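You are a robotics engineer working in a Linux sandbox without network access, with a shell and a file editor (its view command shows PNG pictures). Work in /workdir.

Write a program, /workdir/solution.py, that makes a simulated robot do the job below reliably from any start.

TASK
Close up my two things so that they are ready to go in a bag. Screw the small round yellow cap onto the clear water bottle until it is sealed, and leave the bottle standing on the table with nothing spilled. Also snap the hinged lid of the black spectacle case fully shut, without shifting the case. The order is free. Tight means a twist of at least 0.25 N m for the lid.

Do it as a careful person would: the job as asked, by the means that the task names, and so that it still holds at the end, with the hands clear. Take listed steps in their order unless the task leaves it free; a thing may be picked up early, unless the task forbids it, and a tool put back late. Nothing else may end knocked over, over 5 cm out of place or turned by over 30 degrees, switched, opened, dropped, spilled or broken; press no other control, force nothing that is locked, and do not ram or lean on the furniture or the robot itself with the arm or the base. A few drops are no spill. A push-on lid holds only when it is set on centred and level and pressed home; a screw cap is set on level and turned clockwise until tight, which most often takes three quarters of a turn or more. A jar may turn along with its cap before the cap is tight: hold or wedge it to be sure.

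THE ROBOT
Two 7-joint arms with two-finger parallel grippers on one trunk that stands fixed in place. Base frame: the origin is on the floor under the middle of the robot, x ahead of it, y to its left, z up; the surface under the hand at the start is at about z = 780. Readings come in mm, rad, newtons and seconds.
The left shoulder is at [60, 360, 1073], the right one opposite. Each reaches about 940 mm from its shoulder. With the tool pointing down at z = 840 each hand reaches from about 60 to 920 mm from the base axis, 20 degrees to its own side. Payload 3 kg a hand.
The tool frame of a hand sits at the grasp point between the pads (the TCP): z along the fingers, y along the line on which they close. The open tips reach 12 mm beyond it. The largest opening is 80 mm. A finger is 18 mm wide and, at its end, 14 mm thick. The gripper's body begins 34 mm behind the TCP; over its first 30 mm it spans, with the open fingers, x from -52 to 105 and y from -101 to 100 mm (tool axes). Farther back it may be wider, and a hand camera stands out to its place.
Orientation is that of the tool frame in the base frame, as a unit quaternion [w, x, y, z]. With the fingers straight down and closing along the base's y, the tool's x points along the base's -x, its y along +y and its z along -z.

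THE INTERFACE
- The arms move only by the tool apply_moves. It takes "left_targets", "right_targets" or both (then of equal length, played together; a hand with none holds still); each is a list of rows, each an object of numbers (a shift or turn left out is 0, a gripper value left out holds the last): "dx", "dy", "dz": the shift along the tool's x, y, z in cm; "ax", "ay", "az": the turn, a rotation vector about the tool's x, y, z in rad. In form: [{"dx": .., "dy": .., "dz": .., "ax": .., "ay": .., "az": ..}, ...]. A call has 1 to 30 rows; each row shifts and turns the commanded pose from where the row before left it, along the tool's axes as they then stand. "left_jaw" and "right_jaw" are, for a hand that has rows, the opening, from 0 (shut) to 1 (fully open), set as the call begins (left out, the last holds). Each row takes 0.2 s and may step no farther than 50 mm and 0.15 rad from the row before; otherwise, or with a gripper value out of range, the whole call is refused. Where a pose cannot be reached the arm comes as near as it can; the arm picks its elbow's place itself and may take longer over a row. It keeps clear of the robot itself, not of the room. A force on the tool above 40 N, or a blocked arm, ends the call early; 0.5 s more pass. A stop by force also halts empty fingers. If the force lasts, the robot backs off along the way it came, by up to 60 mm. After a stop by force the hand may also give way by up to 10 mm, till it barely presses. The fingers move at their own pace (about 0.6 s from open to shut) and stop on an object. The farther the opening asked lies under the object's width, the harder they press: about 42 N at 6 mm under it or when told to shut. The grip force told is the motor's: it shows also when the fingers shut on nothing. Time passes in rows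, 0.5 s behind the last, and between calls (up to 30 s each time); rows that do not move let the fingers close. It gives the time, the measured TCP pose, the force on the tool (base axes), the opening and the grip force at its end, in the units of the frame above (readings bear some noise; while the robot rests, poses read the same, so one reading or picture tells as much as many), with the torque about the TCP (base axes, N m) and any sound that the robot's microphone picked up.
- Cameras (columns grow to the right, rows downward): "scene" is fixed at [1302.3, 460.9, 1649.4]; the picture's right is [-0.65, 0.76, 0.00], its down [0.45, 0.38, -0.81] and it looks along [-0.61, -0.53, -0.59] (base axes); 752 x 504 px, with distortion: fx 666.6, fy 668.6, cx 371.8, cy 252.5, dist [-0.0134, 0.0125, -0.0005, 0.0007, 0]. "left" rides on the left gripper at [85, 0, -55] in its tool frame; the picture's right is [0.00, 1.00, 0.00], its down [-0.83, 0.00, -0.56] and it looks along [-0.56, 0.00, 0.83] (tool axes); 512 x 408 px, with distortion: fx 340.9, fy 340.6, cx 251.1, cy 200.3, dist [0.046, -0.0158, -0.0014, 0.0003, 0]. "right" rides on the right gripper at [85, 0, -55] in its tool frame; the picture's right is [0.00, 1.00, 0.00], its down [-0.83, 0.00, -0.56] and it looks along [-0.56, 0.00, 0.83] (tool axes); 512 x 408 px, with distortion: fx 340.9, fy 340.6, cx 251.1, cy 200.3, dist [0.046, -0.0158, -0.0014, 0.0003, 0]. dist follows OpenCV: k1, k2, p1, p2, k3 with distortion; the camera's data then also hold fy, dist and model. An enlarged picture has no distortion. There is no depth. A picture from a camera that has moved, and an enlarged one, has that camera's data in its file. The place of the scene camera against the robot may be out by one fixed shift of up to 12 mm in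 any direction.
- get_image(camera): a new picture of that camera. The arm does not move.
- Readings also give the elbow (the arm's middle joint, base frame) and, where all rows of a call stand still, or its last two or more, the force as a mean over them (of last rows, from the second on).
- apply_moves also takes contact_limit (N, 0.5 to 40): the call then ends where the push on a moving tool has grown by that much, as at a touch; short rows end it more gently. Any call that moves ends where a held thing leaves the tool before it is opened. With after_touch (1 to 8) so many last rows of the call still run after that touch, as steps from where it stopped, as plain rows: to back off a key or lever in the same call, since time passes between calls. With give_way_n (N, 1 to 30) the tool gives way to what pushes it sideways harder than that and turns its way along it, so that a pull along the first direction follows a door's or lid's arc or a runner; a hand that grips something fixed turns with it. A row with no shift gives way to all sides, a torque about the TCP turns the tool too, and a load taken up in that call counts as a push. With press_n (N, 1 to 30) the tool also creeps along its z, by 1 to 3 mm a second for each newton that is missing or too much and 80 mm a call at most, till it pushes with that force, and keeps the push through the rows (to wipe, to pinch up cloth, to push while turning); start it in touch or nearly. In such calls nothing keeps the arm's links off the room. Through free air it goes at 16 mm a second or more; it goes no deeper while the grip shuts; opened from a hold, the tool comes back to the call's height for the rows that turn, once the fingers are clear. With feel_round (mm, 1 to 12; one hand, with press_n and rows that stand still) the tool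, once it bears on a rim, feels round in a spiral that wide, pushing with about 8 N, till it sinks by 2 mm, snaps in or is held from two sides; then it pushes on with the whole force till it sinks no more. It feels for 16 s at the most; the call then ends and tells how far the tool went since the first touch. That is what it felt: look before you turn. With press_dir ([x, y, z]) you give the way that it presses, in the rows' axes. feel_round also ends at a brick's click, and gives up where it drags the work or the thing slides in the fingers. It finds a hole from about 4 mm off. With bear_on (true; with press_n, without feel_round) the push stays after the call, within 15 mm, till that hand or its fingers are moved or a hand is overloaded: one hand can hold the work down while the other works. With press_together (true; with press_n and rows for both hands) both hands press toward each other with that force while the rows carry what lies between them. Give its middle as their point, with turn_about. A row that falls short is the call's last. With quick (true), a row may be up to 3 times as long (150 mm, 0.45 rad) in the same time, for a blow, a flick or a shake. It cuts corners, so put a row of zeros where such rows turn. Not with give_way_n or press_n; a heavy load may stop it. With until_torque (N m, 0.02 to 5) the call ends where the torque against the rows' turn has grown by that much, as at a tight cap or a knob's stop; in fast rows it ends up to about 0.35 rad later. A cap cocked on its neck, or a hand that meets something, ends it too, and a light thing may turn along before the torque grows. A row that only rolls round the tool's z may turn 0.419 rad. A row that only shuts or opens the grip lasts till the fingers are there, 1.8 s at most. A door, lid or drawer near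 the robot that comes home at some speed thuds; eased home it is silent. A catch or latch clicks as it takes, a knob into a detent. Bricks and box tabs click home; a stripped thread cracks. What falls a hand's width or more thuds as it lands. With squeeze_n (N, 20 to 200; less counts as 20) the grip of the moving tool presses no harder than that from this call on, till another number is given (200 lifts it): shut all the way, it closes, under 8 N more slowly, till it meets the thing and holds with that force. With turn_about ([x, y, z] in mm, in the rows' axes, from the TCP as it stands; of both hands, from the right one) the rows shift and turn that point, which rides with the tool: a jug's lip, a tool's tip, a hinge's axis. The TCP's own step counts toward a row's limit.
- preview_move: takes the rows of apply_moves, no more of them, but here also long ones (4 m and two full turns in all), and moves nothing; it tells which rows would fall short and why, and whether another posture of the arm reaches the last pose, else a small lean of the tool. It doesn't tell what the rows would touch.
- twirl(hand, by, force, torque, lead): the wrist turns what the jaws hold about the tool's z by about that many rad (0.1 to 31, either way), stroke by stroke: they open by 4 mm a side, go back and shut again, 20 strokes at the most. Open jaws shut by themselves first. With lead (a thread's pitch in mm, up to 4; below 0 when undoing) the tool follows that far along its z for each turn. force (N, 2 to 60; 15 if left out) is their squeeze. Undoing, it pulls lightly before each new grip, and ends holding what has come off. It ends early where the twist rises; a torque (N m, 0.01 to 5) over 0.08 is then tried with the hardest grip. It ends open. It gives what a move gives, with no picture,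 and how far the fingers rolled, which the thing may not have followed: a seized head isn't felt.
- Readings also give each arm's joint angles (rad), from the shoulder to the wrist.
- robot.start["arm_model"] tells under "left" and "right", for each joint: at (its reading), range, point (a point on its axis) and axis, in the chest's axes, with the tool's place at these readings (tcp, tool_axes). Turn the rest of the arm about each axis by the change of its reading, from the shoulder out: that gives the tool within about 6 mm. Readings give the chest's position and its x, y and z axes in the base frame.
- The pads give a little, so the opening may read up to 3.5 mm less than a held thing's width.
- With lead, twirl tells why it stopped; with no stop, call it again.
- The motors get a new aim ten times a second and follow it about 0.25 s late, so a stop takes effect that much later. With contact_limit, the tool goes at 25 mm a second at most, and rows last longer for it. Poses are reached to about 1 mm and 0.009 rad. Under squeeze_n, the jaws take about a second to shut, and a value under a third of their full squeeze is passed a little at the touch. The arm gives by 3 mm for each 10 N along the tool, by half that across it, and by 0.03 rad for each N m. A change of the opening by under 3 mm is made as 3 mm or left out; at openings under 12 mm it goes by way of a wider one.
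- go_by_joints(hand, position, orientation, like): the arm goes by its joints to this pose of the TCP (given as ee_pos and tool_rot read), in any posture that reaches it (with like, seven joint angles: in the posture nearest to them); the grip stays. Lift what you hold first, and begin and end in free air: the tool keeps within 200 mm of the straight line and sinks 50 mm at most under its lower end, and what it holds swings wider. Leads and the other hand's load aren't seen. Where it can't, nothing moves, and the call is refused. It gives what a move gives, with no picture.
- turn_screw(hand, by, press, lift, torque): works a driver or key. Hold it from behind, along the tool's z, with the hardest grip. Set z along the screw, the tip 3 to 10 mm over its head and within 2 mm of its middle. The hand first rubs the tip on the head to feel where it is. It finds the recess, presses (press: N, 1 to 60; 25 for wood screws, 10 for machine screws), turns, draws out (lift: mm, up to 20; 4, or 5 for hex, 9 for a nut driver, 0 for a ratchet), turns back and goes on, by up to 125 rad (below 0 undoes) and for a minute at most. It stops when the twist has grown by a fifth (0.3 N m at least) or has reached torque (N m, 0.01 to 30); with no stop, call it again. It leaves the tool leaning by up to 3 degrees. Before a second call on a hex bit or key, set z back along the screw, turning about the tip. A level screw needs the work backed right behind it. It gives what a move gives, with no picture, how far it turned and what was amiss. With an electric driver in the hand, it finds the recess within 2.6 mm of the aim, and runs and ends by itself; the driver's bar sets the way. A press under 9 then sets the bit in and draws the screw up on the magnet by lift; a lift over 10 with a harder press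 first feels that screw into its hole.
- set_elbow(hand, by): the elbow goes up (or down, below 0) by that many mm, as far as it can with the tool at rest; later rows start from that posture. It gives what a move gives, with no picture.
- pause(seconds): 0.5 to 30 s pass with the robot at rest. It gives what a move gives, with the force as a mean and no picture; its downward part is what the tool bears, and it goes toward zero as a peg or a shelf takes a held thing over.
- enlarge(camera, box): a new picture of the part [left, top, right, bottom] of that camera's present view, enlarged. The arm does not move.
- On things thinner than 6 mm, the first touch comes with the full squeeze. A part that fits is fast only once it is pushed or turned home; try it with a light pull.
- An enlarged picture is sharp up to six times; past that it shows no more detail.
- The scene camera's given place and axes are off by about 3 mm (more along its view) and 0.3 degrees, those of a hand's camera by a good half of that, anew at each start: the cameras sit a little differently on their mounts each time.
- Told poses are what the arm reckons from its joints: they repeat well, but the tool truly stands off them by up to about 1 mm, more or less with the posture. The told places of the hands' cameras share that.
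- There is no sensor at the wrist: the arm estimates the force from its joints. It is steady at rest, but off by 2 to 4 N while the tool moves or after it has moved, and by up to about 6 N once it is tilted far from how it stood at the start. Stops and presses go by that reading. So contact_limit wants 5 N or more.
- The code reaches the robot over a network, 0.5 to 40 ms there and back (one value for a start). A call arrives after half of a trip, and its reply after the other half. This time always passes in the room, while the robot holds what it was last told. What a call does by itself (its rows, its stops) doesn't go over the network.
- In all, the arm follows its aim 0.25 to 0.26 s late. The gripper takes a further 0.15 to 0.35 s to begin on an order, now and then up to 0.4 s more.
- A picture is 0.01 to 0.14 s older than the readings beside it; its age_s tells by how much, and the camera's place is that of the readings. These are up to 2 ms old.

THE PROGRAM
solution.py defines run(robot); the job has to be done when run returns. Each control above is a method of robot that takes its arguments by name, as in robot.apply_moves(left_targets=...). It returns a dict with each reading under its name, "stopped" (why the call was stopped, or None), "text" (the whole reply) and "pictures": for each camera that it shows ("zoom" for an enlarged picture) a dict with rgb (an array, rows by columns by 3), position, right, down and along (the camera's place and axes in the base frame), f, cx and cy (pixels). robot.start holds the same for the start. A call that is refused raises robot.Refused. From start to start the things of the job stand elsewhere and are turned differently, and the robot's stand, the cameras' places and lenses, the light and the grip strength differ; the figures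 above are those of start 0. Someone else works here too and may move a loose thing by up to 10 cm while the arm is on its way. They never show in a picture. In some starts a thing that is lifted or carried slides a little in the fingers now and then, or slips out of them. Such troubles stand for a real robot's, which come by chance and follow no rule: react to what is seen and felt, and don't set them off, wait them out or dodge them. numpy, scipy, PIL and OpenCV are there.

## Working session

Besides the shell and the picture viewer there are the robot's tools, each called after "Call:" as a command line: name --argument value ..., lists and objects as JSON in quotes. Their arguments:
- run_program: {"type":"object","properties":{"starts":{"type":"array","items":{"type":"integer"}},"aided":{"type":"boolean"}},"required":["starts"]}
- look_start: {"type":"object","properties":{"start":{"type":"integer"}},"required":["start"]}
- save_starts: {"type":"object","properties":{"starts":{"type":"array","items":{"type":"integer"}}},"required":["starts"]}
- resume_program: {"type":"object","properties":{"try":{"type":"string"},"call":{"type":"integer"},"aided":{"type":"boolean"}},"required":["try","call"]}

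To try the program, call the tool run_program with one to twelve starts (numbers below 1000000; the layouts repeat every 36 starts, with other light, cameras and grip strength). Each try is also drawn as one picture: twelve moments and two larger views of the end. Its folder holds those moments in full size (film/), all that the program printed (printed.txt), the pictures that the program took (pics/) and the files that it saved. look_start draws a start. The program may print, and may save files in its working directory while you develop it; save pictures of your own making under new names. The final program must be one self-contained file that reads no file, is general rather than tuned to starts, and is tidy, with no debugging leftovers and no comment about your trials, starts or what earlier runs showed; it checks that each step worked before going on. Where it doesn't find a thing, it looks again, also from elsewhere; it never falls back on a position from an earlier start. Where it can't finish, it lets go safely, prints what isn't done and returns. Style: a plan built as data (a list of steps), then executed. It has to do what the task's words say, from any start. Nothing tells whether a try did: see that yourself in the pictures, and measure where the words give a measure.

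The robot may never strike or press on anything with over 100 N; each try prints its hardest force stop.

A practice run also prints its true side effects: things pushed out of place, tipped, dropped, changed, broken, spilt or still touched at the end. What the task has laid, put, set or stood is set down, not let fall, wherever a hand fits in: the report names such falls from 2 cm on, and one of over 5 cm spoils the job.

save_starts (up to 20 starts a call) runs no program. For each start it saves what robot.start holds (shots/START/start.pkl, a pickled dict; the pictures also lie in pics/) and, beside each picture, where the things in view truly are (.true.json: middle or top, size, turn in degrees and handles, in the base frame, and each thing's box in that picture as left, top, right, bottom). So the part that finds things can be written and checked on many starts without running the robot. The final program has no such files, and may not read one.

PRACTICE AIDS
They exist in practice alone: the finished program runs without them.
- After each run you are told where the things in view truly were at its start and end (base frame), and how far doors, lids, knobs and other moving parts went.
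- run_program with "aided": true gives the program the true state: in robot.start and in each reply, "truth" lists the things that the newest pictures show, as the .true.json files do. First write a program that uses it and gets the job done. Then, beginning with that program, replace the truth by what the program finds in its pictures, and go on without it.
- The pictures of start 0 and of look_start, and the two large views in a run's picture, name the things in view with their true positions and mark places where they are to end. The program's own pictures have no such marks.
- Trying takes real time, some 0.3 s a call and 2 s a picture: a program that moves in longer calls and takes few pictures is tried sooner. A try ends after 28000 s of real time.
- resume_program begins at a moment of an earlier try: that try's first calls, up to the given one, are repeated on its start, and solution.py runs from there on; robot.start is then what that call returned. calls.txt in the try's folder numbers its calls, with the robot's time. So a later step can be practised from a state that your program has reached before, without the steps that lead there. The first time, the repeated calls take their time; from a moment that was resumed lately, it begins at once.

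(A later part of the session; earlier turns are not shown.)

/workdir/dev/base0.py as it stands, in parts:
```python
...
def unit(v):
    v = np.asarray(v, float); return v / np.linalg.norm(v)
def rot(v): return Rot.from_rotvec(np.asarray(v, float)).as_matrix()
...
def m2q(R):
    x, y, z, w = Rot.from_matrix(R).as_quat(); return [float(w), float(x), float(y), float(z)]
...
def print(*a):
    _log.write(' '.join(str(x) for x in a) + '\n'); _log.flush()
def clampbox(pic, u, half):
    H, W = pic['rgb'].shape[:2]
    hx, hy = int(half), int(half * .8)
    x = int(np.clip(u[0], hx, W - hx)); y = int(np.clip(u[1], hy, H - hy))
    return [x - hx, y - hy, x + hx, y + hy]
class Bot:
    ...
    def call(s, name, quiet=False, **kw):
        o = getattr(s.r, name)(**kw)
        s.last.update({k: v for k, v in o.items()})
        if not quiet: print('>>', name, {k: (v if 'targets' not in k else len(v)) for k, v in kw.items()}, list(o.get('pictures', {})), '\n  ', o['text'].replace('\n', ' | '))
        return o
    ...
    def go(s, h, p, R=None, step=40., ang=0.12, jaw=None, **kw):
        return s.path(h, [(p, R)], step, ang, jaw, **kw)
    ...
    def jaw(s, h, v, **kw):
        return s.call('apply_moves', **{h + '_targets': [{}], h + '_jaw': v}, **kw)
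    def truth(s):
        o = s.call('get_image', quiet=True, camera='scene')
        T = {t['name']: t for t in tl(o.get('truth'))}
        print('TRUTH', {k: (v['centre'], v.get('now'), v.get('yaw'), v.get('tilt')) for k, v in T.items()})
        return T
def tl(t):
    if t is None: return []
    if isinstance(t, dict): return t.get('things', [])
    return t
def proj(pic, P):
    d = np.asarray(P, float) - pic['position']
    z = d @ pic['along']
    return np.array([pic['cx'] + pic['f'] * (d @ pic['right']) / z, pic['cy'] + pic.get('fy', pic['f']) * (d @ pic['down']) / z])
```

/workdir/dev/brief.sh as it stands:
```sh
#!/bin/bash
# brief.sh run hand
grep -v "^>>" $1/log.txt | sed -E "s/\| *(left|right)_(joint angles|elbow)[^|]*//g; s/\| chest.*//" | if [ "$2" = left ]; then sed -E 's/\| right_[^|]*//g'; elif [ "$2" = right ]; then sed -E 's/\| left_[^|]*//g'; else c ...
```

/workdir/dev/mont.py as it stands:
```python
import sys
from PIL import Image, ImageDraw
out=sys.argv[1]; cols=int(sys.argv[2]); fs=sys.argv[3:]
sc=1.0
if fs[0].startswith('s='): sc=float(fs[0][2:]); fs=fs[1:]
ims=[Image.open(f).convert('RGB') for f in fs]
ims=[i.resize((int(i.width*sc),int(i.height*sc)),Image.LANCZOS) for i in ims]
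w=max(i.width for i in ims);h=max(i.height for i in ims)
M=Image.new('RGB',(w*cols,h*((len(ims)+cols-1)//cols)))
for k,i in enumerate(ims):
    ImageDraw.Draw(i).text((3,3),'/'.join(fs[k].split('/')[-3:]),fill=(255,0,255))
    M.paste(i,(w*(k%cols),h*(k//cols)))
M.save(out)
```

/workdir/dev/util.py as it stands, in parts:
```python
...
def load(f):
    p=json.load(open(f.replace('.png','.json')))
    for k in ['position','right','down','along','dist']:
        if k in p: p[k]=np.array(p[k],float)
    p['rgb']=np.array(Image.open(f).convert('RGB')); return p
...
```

```bash
cd /workdir/dev; for r in 008_start29 008_start25; do echo $r; grep "##" ../runs/$r/log.txt | head -19; grep -i "click\|sound\|stopp\|short" ../runs/$r/log.txt | sed -E 's/\| *(left|right|chest)[_ ][^|]*//g' | cut -c1-300; done; python3 mont.py /tmp/m.png 3 s=0.7 $(ls ../runs/008_start29/pics/*zoom.png | head -3) $(ls ../runs/008_start25/pics/*zoom.png | head -3)
```

```text
008_start29
## in lid 100.0 dpiv [0. 0. 0.] tilt 0 w 35.9 gf 0.1 F [-1.0, 0.3, 0.5] tcp [30.5  0.  73.7]
## jaw lid 100.0 dpiv [0. 0. 0.] tilt 0 w 20.0 gf 0.0 F [-1.0, 0.4, 0.5] tcp [30.5  0.1 73.6]
## take up lid 100.0 dpiv [0. 0. 0.] tilt 0 w 20.0 gf 0.1 F [-2.5, -0.1, 1.0] tcp [31.1  0.4 73.4]
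## rot 5 lid 96.6 dpiv [-2.  0.  1.] tilt 0 w 20.3 gf 1.0 F [-2.1, 0.4, 0.7] tcp [23.9  0.1 75.5]
## rot 10 lid 68.7 dpiv [28. -1.  0.] tilt 0 w 20.0 gf 0.0 F [-1.2, -2.9, 0.8] tcp [17.8 -0.5 77.8]
## rot 15 lid 68.6 dpiv [26. -1.  0.] tilt 0 w 20.0 gf 0.0 F [-1.6, -0.5, 0.8] tcp [11.2  0.6 79.4]
## rot 20 lid 68.2 dpiv [18. -2.  0.] tilt 0 w 20.0 gf 0.1 F [-2.5, -1.4, -1.6] tcp [ 3.4 -0.6 79.5]
## rot 25 lid 67.1 dpiv [13. -2.  0.] tilt 0 w 20.0 gf 0.0 F [-4.0, -0.7, -0.3] tcp [-3.   0.1 79.3]
## rot 30 lid 66.1 dpiv [ 6. -2.  0.] tilt 0 w 20.0 gf 0.1 F [-0.9, -0.2, 0.1] tcp [-10.7  -0.3  78.9]
## open lid 66.1 dpiv [ 6. -2.  0.] tilt 0 w 36.1 gf 0.1 F [-1.0, -0.3, 0.2] tcp [-10.7  -0.1  78.9]
## out lid 66.1 dpiv [ 6. -2.  0.] tilt 0 w 36.1 gf 0.1 F [-2.2, 0.1, 0.8] tcp [-70.1   0.6 114.7]
## down 58 lid 57.7 dpiv [ 6. -3.  0.] tilt 0 w 0.0 gf 21.6 F [-2.3, 0.7, 5.2] tcp [-37.6  -0.6 102. ]
## down 50 lid 39.0 dpiv [13. -3.  0.] tilt 0 w 0.0 gf 21.6 F [1.0, -1.1, 0.9] tcp [-49.1   0.   91.7]
## down 42 lid 38.0 dpiv [13. -3.  0.] tilt 0 w 0.0 gf 21.4 F [1.0, 0.2, 0.7] tcp [-59.8  -0.2  86. ]
## down 34 lid 33.0 dpiv [14. -3.  0.] tilt 0 w 0.0 gf 21.5 F [0.1, -0.3, 0.4] tcp [-69.3  -0.1  77.9]
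## down 26 lid 28.0 dpiv [16. -3.  0.] tilt 0 w 0.0 gf 21.6 F [0.0, -0.9, 1.0] tcp [-77.2   0.3  67.6]
## down 18 lid 23.9 dpiv [17. -3.  0.] tilt 0 w 0.0 gf 21.7 F [0.6, 0.2, 0.2] tcp [-84.2  -0.7  57.8]
## down 10 lid 18.2 dpiv [19. -3.  0.] tilt 0 w 0.0 gf 21.8 F [0.5, -0.1, 1.7] tcp [-89.2   0.6  45.7]
## down 2 lid 17.6 dpiv [19. -3.  0.] tilt 0 w 0.0 gf 21.8 F [0.6, -0.3, 0.7] tcp [-92.8  -0.2  36.3]
008_start25
## in lid 100.0 dpiv [0. 0. 0.] tilt 0 w 36.2 gf 0.0 F [0.2, -1.5, -1.8] tcp [31.  -0.2 73.9]
## jaw lid 100.0 dpiv [0. 0. 0.] tilt 0 w 20.3 gf 0.1 F [0.2, -1.6, -1.8] tcp [31.  -0.3 73.9]
## take up lid 100.0 dpiv [0. 0. 0.] tilt 0 w 20.3 gf 0.1 F [2.2, -0.3, -2.3] tcp [31.2 -0.6 73.5]
## rot 5 lid 93.1 dpiv [2. 1. 0.] tilt 0 w 18.4 gf 3.0 F [1.2, 0.4, 0.2] tcp [23.9  0.9 76.5]
## rot 10 lid 87.9 dpiv [3. 0. 0.] tilt 0 w 18.4 gf 2.9 F [2.3, 0.5, 2.2] tcp [17.9 -0.1 77.6]
## rot 15 lid 84.0 dpiv [ 2. -1.  0.] tilt 0 w 21.2 gf 0.1 F [1.7, 1.3, 0.9] tcp [10.4  0.  78.4]
## rot 20 lid 74.1 dpiv [ 8. -1.  0.] tilt 0 w 19.7 gf 0.0 F [1.6, -1.5, -0.7] tcp [ 3.9 -0.4 79. ]
## rot 25 lid 74.0 dpiv [ 4. -1.  0.] tilt 0 w 19.7 gf 0.0 F [0.0, -1.1, -1.5] tcp [-0.9 -0.2 79.5]
## rot 30 lid 74.0 dpiv [ 4. -1.  0.] tilt 0 w 19.7 gf 0.0 F [-0.3, 0.6, -1.3] tcp [-0.2 -0.8 81.2]
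## open lid 74.0 dpiv [ 4. -1.  0.] tilt 0 w 35.8 gf 0.1 F [0.0, 0.5, -1.3] tcp [-0.1 -0.8 81.2]
## out lid 74.0 dpiv [ 4. -1.  0.] tilt 0 w 35.8 gf 0.0 F [0.7, 0.5, -2.4] tcp [-11.1  -0.9  90. ]
## down 66 lid 97.8 dpiv [-117.    1.   75.] tilt 61 w 2.5 gf 35.9 F [1.4, -1.0, -0.3] tcp [-24.8   0.  104.9]
## down 58 lid 97.8 dpiv [-130.    0.   71.] tilt 61 w 2.5 gf 36.4 F [2.8, -0.8, -1.6] tcp [-36.9   0.5 100.4]
## down 50 lid 97.9 dpiv [-142.    1.   64.] tilt 61 w 2.5 gf 36.3 F [0.6, -2.5, -0.5] tcp [-49.    0.1  93.5]
## down 42 lid 97.9 dpiv [-152.    0.   56.] tilt 61 w 2.5 gf 35.9 F [1.6, 0.0, -0.8] tcp [-59.5  -0.3  86. ]
## down 34 lid 98.0 dpiv [-163.    0.   48.] tilt 61 w 2.5 gf 36.0 F [0.8, 0.3, 0.2] tcp [-70.    0.   77.5]
## down 26 lid 98.0 dpiv [-170.    0.   38.] tilt 61 w 2.5 gf 36.1 F [2.4, 1.9, -0.4] tcp [-77.4   0.   67.7]
## down 18 lid 98.0 dpiv [-177.    0.   29.] tilt 61 w 2.5 gf 35.7 F [-0.3, -0.1, -0.8] tcp [-84.    0.   58.1]
## down 10 lid 98.1 dpiv [-182.    1.   17.] tilt 61 w 2.5 gf 36.3 F [2.5, -2.2, -0.7] tcp [-89.5   0.2  45.8]
   time_s: 21.5 
```

View /tmp/m.png

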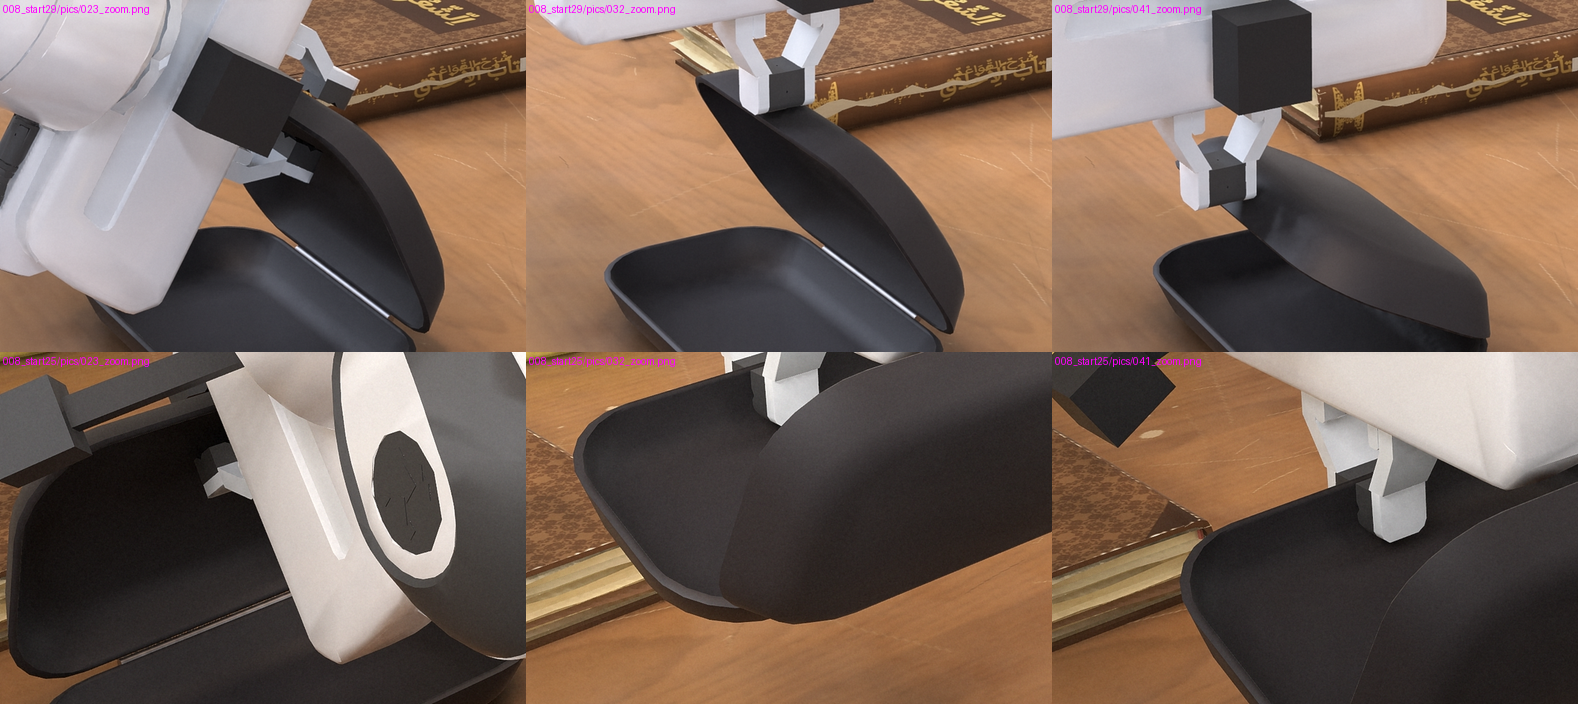

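```bash
cd /workdir/dev
grep -A1 "apply_moves" ../runs/008_start25/log.txt | grep -o "left_joint angles[^|]*\|fell short[^|]*\|[^|]*short[^|]*" | head -16 | cut -c1-260
cat > kin.py <<'E'
# ---------------------------------------------------------------- kinematics


class Arm:
    """Kinematics of one arm, and a set of balls that encloses its links."""

    def __init__(self, side, start):
        model = start["arm_model"][side]
        self.side = side
        self.low, self.high = np.array(model["range"], float).T
        points = np.array(model["point"], float) + start["chest position"]
        axes = np.array([unit(a) for a in model["axis"]])
        tcp = np.array(model["tcp"], float) + start["chest position"]
        tool = Rotation.from_matrix(np.array(model["tool_axes"]).T).as_matrix()
        for j, reading in enumerate(model["at"]):       # turn back to all-zero readings
            back, about = rot(-reading * axes[j]), points[j].copy()
            points[j + 1:] = (points[j + 1:] - about) @ back.T + about
            axes[j + 1:] = axes[j + 1:] @ back.T
            tcp, tool = back @ (tcp - about) + about, back @ tool
        self.points, self.axes, self.tcp, self.tool = points, axes, tcp, tool
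        self.shoulder = points[0]
        self.skew = np.array([np.cross(np.eye(3), a) for a in axes])
        self.skew2 = self.skew @ self.skew
        outer = np.array([1.0, np.sign(self.shoulder[1]), 1.0])
        self.ball_link = np.array([b[0] for b in LINK_BALLS])
        self.ball_at = np.array([b[1:4] for b in LINK_BALLS]) * outer + self.shoulder
        self.ball_radius = np.array([b[4] for b in LINK_BALLS + HAND_BALLS], float)

    def links(self, q):
        """Rotation and shift of each link, for joint angles of shape (n, 7)."""
        turn = (np.eye(3) + np.sin(q)[..., None, None] * self.skew
                + (1 - np.cos(q))[..., None, None] * self.skew2)
        shift = self.points - np.einsum("njab,jb->nja", turn, self.points)
        for j in range(1, 7):
            shift[:, j] = np.einsum("nab,nb->na", turn[:, j - 1], shift[:, j]) + shift[:, j - 1]
            turn[:, j] = turn[:, j - 1] @ turn[:, j]
        return turn, shift

    def pose(self, q):
        turn, shift = self.links(q)
        return turn[:, 6] @ self.tcp + shift[:, 6], turn[:, 6] @ self.tool

    def balls(self, q):
        turn, shift = self.links(q)
        arm = np.einsum("nkab,kb->nka", turn[:, self.ball_link], self.ball_at) + shift[:, self.ball_link]
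        p, R = turn[:, 6] @ self.tcp + shift[:, 6], turn[:, 6] @ self.tool
        hand = np.einsum("nab,kb->nka", R, np.array(HAND_BALLS, float)[:, 1:4]) + p[:, None]
        return np.concatenate([arm, hand], 1)

    def solve(self, q, p, R, rounds=40):
        """Least-motion inverse kinematics from the postures q; also tells which arrive."""
        q = np.array(q, float)
        for _ in range(rounds + 1):
            turn, shift = self.links(q)
            at = turn[:, 6] @ self.tcp + shift[:, 6]
            twist = Rotation.from_matrix(R @ (turn[:, 6] @ self.tool).transpose(0, 2, 1)).as_rotvec()
            miss = np.concatenate([(p - at) / 300, twist], 1)
            size = np.linalg.norm(miss, axis=1)
            if size.max() < 1e-3:
                break
            axes = np.einsum("njab,jb->nja", turn, self.axes)
            points = np.einsum("njab,jb->nja", turn, self.points) + shift
            J = np.concatenate([np.cross(axes, at[:, None] - points) / 300, axes], 2)
            damped = J.transpose(0, 2, 1) @ J + (1e-3 + 0.05 * size ** 2)[:, None, None] * np.eye(6)
            step = (J @ np.linalg.solve(damped, miss[..., None]))[..., 0]
            q = np.clip(q + step, self.low + JOINT_MARGIN, self.high - JOINT_MARGIN)
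        return q, (size < 3e-3) & (q[:, 3] > STRAIGHT_ELBOW)

    def postures(self, p, R, count=60):
        """A spread of postures that reach the pose."""
        lo = [-1.0, -0.6, -1.3, 0.8, -2.6, -0.4, self.low[6]]
        hi = [1.0, 1.2, 1.3, 2.6, 2.6, 2.0, self.high[6]]
        q, arrived = self.solve(np.random.default_rng(0).uniform(lo, hi, (count, 7)), p, R)
        return q[arrived]
E
cat > consts.py <<'E'
JOINT_MARGIN = 0.06
STRAIGHT_ELBOW = 0.62
# (link, x, y, z, radius): from the shoulder with all joints at zero, y towards the arm's own side
LINK_BALLS = [(2, 0, 0, 120, 66), (2, 10, 0, 220, 66), (3, 82, 45, 316, 66), (3, 82, -45, 316, 66),
              (3, 10, 0, 400, 64), (4, 0, 0, 480, 62), (4, 0, 55, 550, 48), (4, 0, 85, 620, 46),
              (4, 0, 82, 700, 54), (5, 0, 0, 700, 58), (5, -44, 0, 700, 52), (5, -88, 0, 655, 50),
              (5, -88, 0, 700, 50), (5, -88, 0, 745, 48), (6, -88, 0, 785, 48), (6, -88, 62, 785, 36)]
# the same for the gripper's body, the box on it and the camera, in the tool frame
HAND_BALLS = [(6, 0, y, z, r) for y in (-78, -39, 0, 39, 78) for z, r in ((-56, 27), (-82, 34))]
HAND_BALLS += [(6, -38, 0, -48, 20), (6, -38, 0, -72, 20), (6, 55, 0, -88, 14), (6, 90, 0, -62, 26)]
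E
cat > head.py <<'E'
import math, pickle, json, time
import numpy as np
import cv2
from scipy.spatial.transform import Rotation
E
cat > t1.py <<'E'
exec(open('head.py').read()); exec(open('base0.py').read().split('_log =')[0]); exec(open('consts.py').read()); exec(open('kin.py').read())
np.set_printoptions(precision=2)
s=pickle.load(open('../shots/0/start.pkl','rb'))
A=Arm('left',s)
print(A.pose(np.array([s['left_joint angles']])))
for P in [(740,-100),(620,-150),(500,-100),(750,-20)]:
  for yaw in [-10,-30,-50,-70]:
    t=time.time()
    q=A.postures(np.array([*P,875.]),tool(math.radians(yaw),math.pi/2,math.pi))
    if not len(q): print(P,yaw,'none');continue
    low=(A.balls(q)[...,2]-A.ball_radius)[:,:len(LINK_BALLS)].min(1)
    m=np.minimum(q-A.low,A.high-q).min(1)
    k=np.argmax(np.minimum(low,826)+30*np.minimum(m,0.4)-3*np.abs(q[:,2]))
    print(P,yaw,len(q),q[k],int(low[k]),round(time.time()-t,2))
E
python3 t1.py
```

```text
left_joint angles: [0.241, 0.052, -0.152, 2.077, -0.058, 0.579, -1.438] 
left_joint angles: [0.18, 0.426, -0.099, 2.011, 0.016, 0.271, -1.489] 
left_joint angles: [0.147, 0.62, -0.072, 1.881, 0.023, 0.208, -1.496] 
left_joint angles: [0.157, 0.62, -0.082, 1.874, 0.016, 0.22, -1.489] 
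left_joint angles: [0.157, 0.62, -0.082, 1.874, 0.016, 0.22, -1.489] 
left_joint angles: [0.166, 0.623, -0.089, 1.916, 0.016, 0.099, -1.473] 
left_joint angles: [0.188, 0.613, -0.115, 1.986, 0.003, -0.047, -1.463] 
left_joint angles: [0.209, 0.618, -0.133, 2.04, 0.005, -0.192, -1.454] 
left_joint angles: [0.244, 0.627, -0.164, 2.086, 0.024, -0.321, -1.445] 
left_joint angles: [0.234, 0.649, -0.134, 2.122, 0.099, -0.475, -1.517] 
left_joint angles: [0.314, 0.677, -0.239, 2.142, 0.017, -0.569, -1.388] 
left_joint angles: [0.325, 0.677, -0.246, 2.14, 0.026, -0.574, -1.395] 
left_joint angles: [0.325, 0.677, -0.246, 2.14, 0.026, -0.574, -1.395] 
left_joint angles: [0.335, 0.634, -0.251, 2.189, 0.028, -0.569, -1.4] 
 left hand out of reach, approached as far as the arm can: row 2 (row 2: joint 6 at its end (1 is at the shoulder); short by 6.0 mm and 0.0 rad) 
left_joint angles: [0.089, 0.483, -0.01, 1.684, 0.007, 0.976, -1.497] 
(array([[ 652.28,  165.54, 1137.25]]), array([[[-1.,  0.,  0.],
        [ 0.,  1.,  0.],
        [-0.,  0., -1.]]]))
(740, -100) -10 20 [ 0.85  0.97 -0.22  1.45 -2.41  0.88 -0.31] 825 0.02
(740, -100) -30 7 [ 1.27  1.2  -0.85  1.47 -2.75  0.72  0.5 ] 825 0.02
(740, -100) -50 22 [-0.01  1.12  0.72  1.43  2.44  0.66 -0.12] 825 0.02
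(740, -100) -70 28 [0.45 1.   0.01 1.4  2.22 1.05 0.56] 825 0.02
(620, -150) -10 21 [ 0.76  0.82  0.13  1.74 -2.4   1.19 -0.46] 825 0.02
(620, -150) -30 11 [ 1.55  1.06 -0.84  1.75 -2.57  0.78  0.35] 825 0.02
(620, -150) -50 12 [-0.28  1.39  1.14  1.72  2.6   0.66 -0.78] 825 0.02
(620, -150) -70 28 [0.61 0.8  0.01 1.76 2.45 1.1  0.35] 825 0.02
(500, -100) -10 22 [ 1.14  0.61 -0.11  2.15 -2.22  1.28 -0.26] 825 0.02
(500, -100) -30 18 [ 1.77  0.81 -0.81  2.21 -2.51  1.    0.28] 825 0.02
(500, -100) -50 8 [-0.55  1.45  1.17  2.2   2.63  0.85 -1.03] 824 0.02
(500, -100) -70 34 [0.24 0.62 0.41 2.21 2.44 1.15 0.04] 825 0.02
(750, -20) -10 16 [ 1.02  0.95 -0.53  1.62 -2.47  0.82 -0.02] 825 0.02
(750, -20) -30 7 [-0.48  1.55  1.22  1.61  2.69  0.68 -1.  ] 824 0.02
(750, -20) -50 28 [0.15 0.89 0.31 1.63 2.48 0.9  0.17] 825 0.02
(750, -20) -70 28 [ 0.38  0.93 -0.06  1.53  2.17  1.19  0.58] 825 0.02
```

```bash
cd /workdir/dev; cat > e6.py <<'E'
def run(robot):
    b = Bot(robot)
    T = b.truth()
    B = np.array(T['water bottle']['centre']); cap = np.array(T['lid']['centre'])
    def tr(tag, cam='right', P=None, half=45):
        o = b.call('get_image', quiet=True, camera=cam); pic = o['pictures'][cam]
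        if P is not None: b.call('enlarge', quiet=True, camera=cam, box=clampbox(pic, proj(pic, P), half))
        TT = {t['name']: t for t in tl(o.get('truth'))}
        print('##', tag, {k: (v['centre'], v.get('yaw'), v.get('tilt')) for k, v in TT.items() if k in ('lid', 'water bottle')}, 'w', b.last['left_width'], b.last['right_width'], 'gf', b.last['left_grip_force'], b.last['right_grip_force'], 'F', b.last['right_ft_force'], 'tcp', b.pose('right')[0])
    A = Arm('left', robot.start)
    R = tool(math.radians(-10), math.pi / 2, math.pi)
    g = np.array([B[0], B[1], 875]) - 4 * R[:, 2]
    pre = g - 90 * R[:, 2] + [0, 0, 120]
    q = A.postures(pre, R)
    k = np.argmin(np.abs(q - [0.9, 0.6, 0.1, 1.9, -2.3, 1.2, -0.4]).sum(1))
    print('##', q[k].tolist())
    b.call('go_by_joints', hand='left', position=pre.tolist(), orientation=m2q(R), like=q[k].tolist())
    print('##', b.last['left_joint angles'])
    b.go('left', g - 90 * R[:, 2], R)
    tr('pre', 'left')
    b.go('left', g, R, step=15)
    b.jaw('left', 0, squeeze_n=25)
    tr('held', 'left')
    b.go('right', [cap[0], cap[1], 1100], tool(0))
    b.go('right', [cap[0], cap[1], 840], tool(0), jaw=0.7)
    tr('overcap', 'right', cap, 80)
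    b.go('right', [cap[0], cap[1], 795], tool(0), step=10)
    b.jaw('right', 0, squeeze_n=25)
    tr('gripcap', 'right', cap, 85)
    b.go('right', [cap[0], cap[1], 1060], tool(0))
    b.go('right', [B[0], B[1], 1060], tool(0))
    b.go('right', [B[0], B[1], 1025], tool(0), step=10)
    b.go('right', [B[0], B[1], 1025], tool(0), step=10)
    tr('overneck', 'right', [B[0], B[1], 1000], 120)
    b.go('right', [B[0], B[1], 1010], tool(0), step=5)
    b.call('apply_moves', right_targets=[{}] * 10, press_n=8)
    tr('pressed', 'right', [B[0], B[1], 990], 100)
    for i in range(3):
        o = b.call('twirl', hand='right', by=3.0, force=20, torque=0.45, lead=3)
        print('##', [l for l in o['text'].split('\n') if not l.startswith(('left_', 'right_', 'chest'))])
        tr('twirled', 'right', [B[0], B[1], 990], 100)
    b.go('right', [B[0], B[1], 1080], None, jaw=1)
    b.jaw('left', 1)
    b.go('left', g - 90 * R[:, 2], R, step=15)
    tr('end', 'left', [B[0], B[1], 980], 60)
E
cat head.py base0.py consts.py kin.py e6.py > ../solution.py
```

```text
(no output)
```

Call:
run_program --starts '[23]' --aided true

```text
start 23: the program ran to its end; ended at 37 s after 39 calls; force stops 0; side effects: none; picture: runs/009_start23/film.png
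truly, at the start (base frame, mm): water bottle middle [631.0, -152.0, 886.0], turned -8.0 degrees; spectacle case lid middle [815.0, 19.0, 848.0], turned to 100.0 degrees (shut 0.0, open 100.0); lid middle [740.0, -231.0, 786.0], turned -90.0 degrees; spectacle case middle [740.0, 19.0, 790.0], turned -90.0 degrees; kitchen scale tare button middle [894.0, -375.0, 799.0], slid to -0.0 (shut 0.0, open 2.0)
truly, at the end (base frame, mm): water bottle middle [631.0, -152.0, 886.0], turned -8.0 degrees; spectacle case lid middle [815.0, 19.0, 848.0], turned to 100.0 degrees (shut 0.0, open 100.0); lid middle [740.0, -231.0, 786.0], turned -90.0 degrees; spectacle case middle [740.0, 19.0, 790.0], turned -90.0 degrees; middle table drawer middle [798.0, -175.0, 657.0], slid to 0.0 (shut 0.0, open 330.0); kitchen scale tare button middle [894.0, -375.0, 799.0], slid to -0.0 (shut 0.0, open 2.0)
truly, parts that move: spectacle case lid turns from 0 (shut) to 100 (open) degrees: 100 at the start, 100 to 100 on the way, 100 at the end; kitchen scale tare button slides from 0 (shut) to 2 (open) mm: -0 at the start, -0 to -0 on the way, -0 at the end; middle table drawer slides from 0 (shut) to 330 (open) mm: 0 at the start, 0 to 0 on the way, 0 at the end
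```

```bash
cd /workdir/dev; grep "##" ../runs/009_start23/log.txt | cut -c1-420;  grep -i "click\|heard\|stopp\|short" ../runs/009_start23/log.txt | sed -E 's/\| *(left|right|chest)[_ ][^|]*//g' | cut -c1-300
```

```text
## [0.7616677731107293, 0.43301486427273406, 0.2312466068552676, 2.073658806515895, -2.2701527691810375, 1.197323311881728, -0.5467776678270391]
## [0.794, 0.431, 0.195, 2.073, -2.269, 1.189, -0.539]
## pre {'water bottle': ([631.0, -152.0, 886.0], -8.0, 0), 'lid': ([740.0, -231.0, 786.0], -90.0, 0)} w 80.1 80.1 gf 0.0 0.0 F [-0.3, -0.2, 0.7] tcp [ 589.4 -328.4 1125.1]
## held {'water bottle': ([631.0, -152.0, 887.0], -8.0, 0), 'lid': ([740.0, -231.0, 786.0], -90.0, 0)} w 57.4 80.1 gf 20.5 0.0 F [0.1, -0.7, 0.6] tcp [ 589.6 -328.5 1124.9]
## overcap {'water bottle': ([631.0, -152.0, 887.0], -8.0, 0), 'lid': ([740.0, -231.0, 786.0], -90.0, 0)} w 56.6 56.0 gf 21.2 0.0 F [0.2, -1.1, -0.3] tcp [ 740.3 -229.   840. ]
## gripcap {'water bottle': ([631.0, -152.0, 887.0], -8.0, 0), 'lid': ([740.0, -231.0, 786.0], -90.0, 0)} w 57.4 0.0 gf 24.4 0.1 F [-0.3, 0.1, 0.5] tcp [ 745.6 -227.9  839.5]
## overneck {'water bottle': ([631.0, -152.0, 887.0], -8.0, 0), 'lid': ([740.0, -231.0, 786.0], -90.0, 0)} w 56.6 0.0 gf 20.8 0.1 F [0.5, 1.1, 0.6] tcp [ 631.3 -152.5 1024.6]
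## pressed {'water bottle': ([632.0, -151.0, 887.0], -8.0, 1), 'lid': ([740.0, -231.0, 786.0], -90.0, 0)} w 57.4 0.0 gf 25.2 0.2 F [-2.5, -1.2, 7.9] tcp [ 631.3 -150.9 1005.9]
## ['time_s: 28.4', 'hardest press of base, trunk or arm so far: 41 N', 'stops so far: 1', 'fingers rolled: 0.0', 'strokes: 0', 'stopped: the jaws are shut, and hold nothing']
## twirled {'water bottle': ([631.0, -152.0, 887.0], -8.0, 0), 'lid': ([740.0, -231.0, 786.0], -90.0, 0)} w 56.6 0.0 gf 21.3 0.0 F [0.1, -0.8, 0.1] tcp [ 630.5 -152.1 1005.6]
## ['time_s: 30.4', 'hardest press of base, trunk or arm so far: 41 N', 'stops so far: 1', 'fingers rolled: 0.0', 'strokes: 0', 'stopped: the jaws are shut, and hold nothing']
## twirled {'water bottle': ([631.0, -152.0, 887.0], -8.0, 0), 'lid': ([740.0, -231.0, 786.0], -90.0, 0)} w 56.6 0.0 gf 21.1 0.1 F [0.1, -0.8, -0.1] tcp [ 630.5 -152.1 1005.6]
## ['time_s: 32.6', 'hardest press of base, trunk or arm so far: 41 N', 'stops so far: 1', 'fingers rolled: 0.0', 'strokes: 0', 'stopped: the jaws are shut, and hold nothing']
## twirled {'water bottle': ([631.0, -152.0, 887.0], -8.0, 0), 'lid': ([740.0, -231.0, 786.0], -90.0, 0)} w 56.6 0.0 gf 21.2 0.0 F [0.1, -1.2, -0.2] tcp [ 630.5 -152.1 1005.6]
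## end {'water bottle': ([631.0, -152.0, 886.0], -8.0, 0), 'lid': ([740.0, -231.0, 786.0], -90.0, 0)} w 79.5 79.5 gf 0.1 0.1 F [0.2, 0.2, 1.0] tcp [ 630.6 -151.3 1080.1]
   time_s: 14.8 | the right forearm leant on something, up to 42 N | hardest press of base, trunk or arm so far: 41 N | stops so far: 1 | stopped in row 3 (right hand): the arm was blocked; the commanded pose is now the measured one
   time_s: 28.4 | hardest press of base, trunk or arm so far: 41 N | stops so far: 1 | fingers rolled: 0.0 | strokes: 0 | stopped: the jaws are shut, and hold nothing
## ['time_s: 28.4', 'hardest press of base, trunk or arm so far: 41 N', 'stops so far: 1', 'fingers rolled: 0.0', 'strokes: 0', 'stopped: the jaws are shut, and hold nothing']
   time_s: 30.4 | hardest press of base, trunk or arm so far: 41 N | stops so far: 1 | fingers rolled: 0.0 | strokes: 0 | stopped: the jaws are shut, and hold nothing
## ['time_s: 30.4', 'hardest press of base, trunk or arm so far: 41 N', 'stops so far: 1', 'fingers rolled: 0.0', 'strokes: 0', 'stopped: the jaws are shut, and hold nothing']
   time_s: 32.6 | hardest press of base, trunk or arm so far: 41 N | stops so far: 1 | fingers rolled: 0.0 | strokes: 0 | stopped: the jaws are shut, and hold nothing
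## ['time_s: 32.6', 'hardest press of base, trunk or arm so far: 41 N', 'stops so far: 1', 'fingers rolled: 0.0', 'strokes: 0', 'stopped: the jaws are shut, and hold nothing']
```

View /workdir/runs/009_start23/film.png

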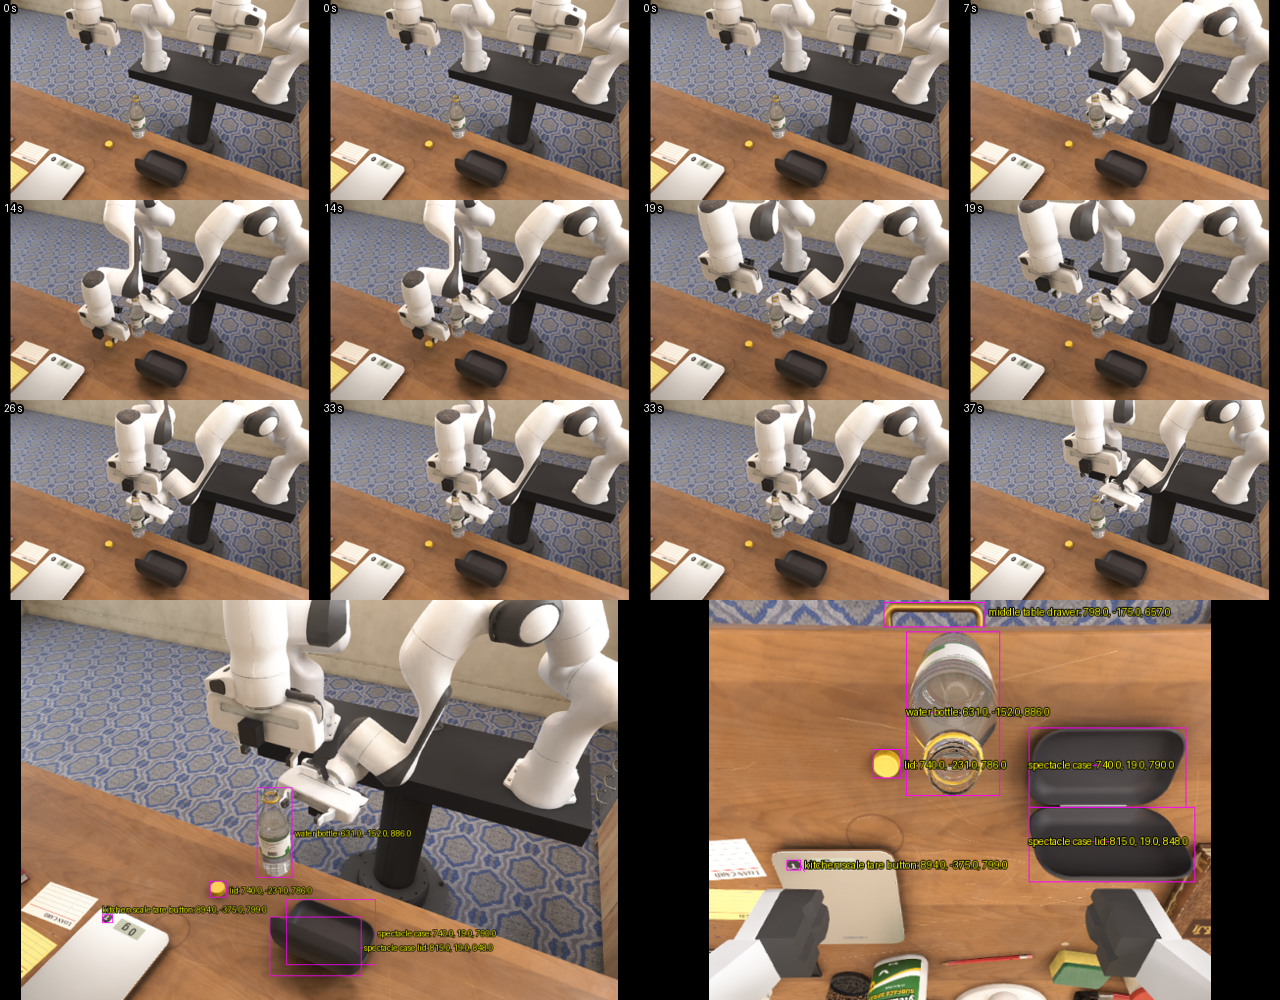

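```bash
cd /workdir/dev; python3 - <<'E'
s=open('e6.py').read()
i=s.index("    b.go('right', [cap[0], cap[1], 1100]"); j=s.index("    b.go('right', [B[0], B[1], 1060]")
blk=s[i:j]; s=s[:i]+s[j:]
blk=blk.replace("    b.go('right', [cap[0], cap[1], 1060], tool(0))\n","    b.go('right', [cap[0], cap[1], 1100], tool(0))\n")
s=s.replace("    A = Arm(",blk+"    A = Arm(")
open('e6.py','w').write(s)
E
cat head.py base0.py consts.py kin.py e6.py > ../solution.py
```

```text
(no output)
```

Call:
run_program --starts '[23]' --aided true

```text
start 23: the program ran to its end; ended at 38 s after 39 calls; force stops 0; side effects: none; picture: runs/010_start23/film.png
truly, at the start (base frame, mm): water bottle middle [631.0, -152.0, 886.0], turned -8.0 degrees; spectacle case lid middle [815.0, 19.0, 848.0], turned to 100.0 degrees (shut 0.0, open 100.0); lid middle [740.0, -231.0, 786.0], turned -90.0 degrees; spectacle case middle [740.0, 19.0, 790.0], turned -90.0 degrees; kitchen scale tare button middle [894.0, -375.0, 799.0], slid to -0.0 (shut 0.0, open 2.0)
truly, at the end (base frame, mm): water bottle middle [631.0, -152.0, 886.0], turned -9.0 degrees; spectacle case lid middle [815.0, 19.0, 848.0], turned to 100.0 degrees (shut 0.0, open 100.0); lid middle [740.0, -231.0, 786.0], turned -90.0 degrees; spectacle case middle [740.0, 19.0, 790.0], turned -90.0 degrees; middle table drawer middle [798.0, -175.0, 657.0], slid to 0.0 (shut 0.0, open 330.0); kitchen scale tare button middle [894.0, -375.0, 799.0], slid to -0.0 (shut 0.0, open 2.0)
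truly, parts that move: spectacle case lid turns from 0 (shut) to 100 (open) degrees: 100 at the start, 100 to 100 on the way, 100 at the end; kitchen scale tare button slides from 0 (shut) to 2 (open) mm: -0 at the start, -0 to -0 on the way, -0 at the end; middle table drawer slides from 0 (shut) to 330 (open) mm: 0 at the start, 0 to 0 on the way, 0 at the end
```

```bash
cd /workdir; ls; ls dev runs
```

```text
dev
kin0.py
m0.png
m1.png
m2.png
m2.py
m3.png
m4.png
pics
runs
shots
solution.py
start0
tab.py
dev:
base0.py
brief.sh
consts.py
e1.py
e2.py
e3.py
e4.py
e5.py
e6.py
head.py
kin.py
mont.py
p1.py
t1.py
util.py

runs:
003_start0
004_start29
005_start29
006_start29
007_start29
008_start25
008_start29
009_start23
010_start23
```

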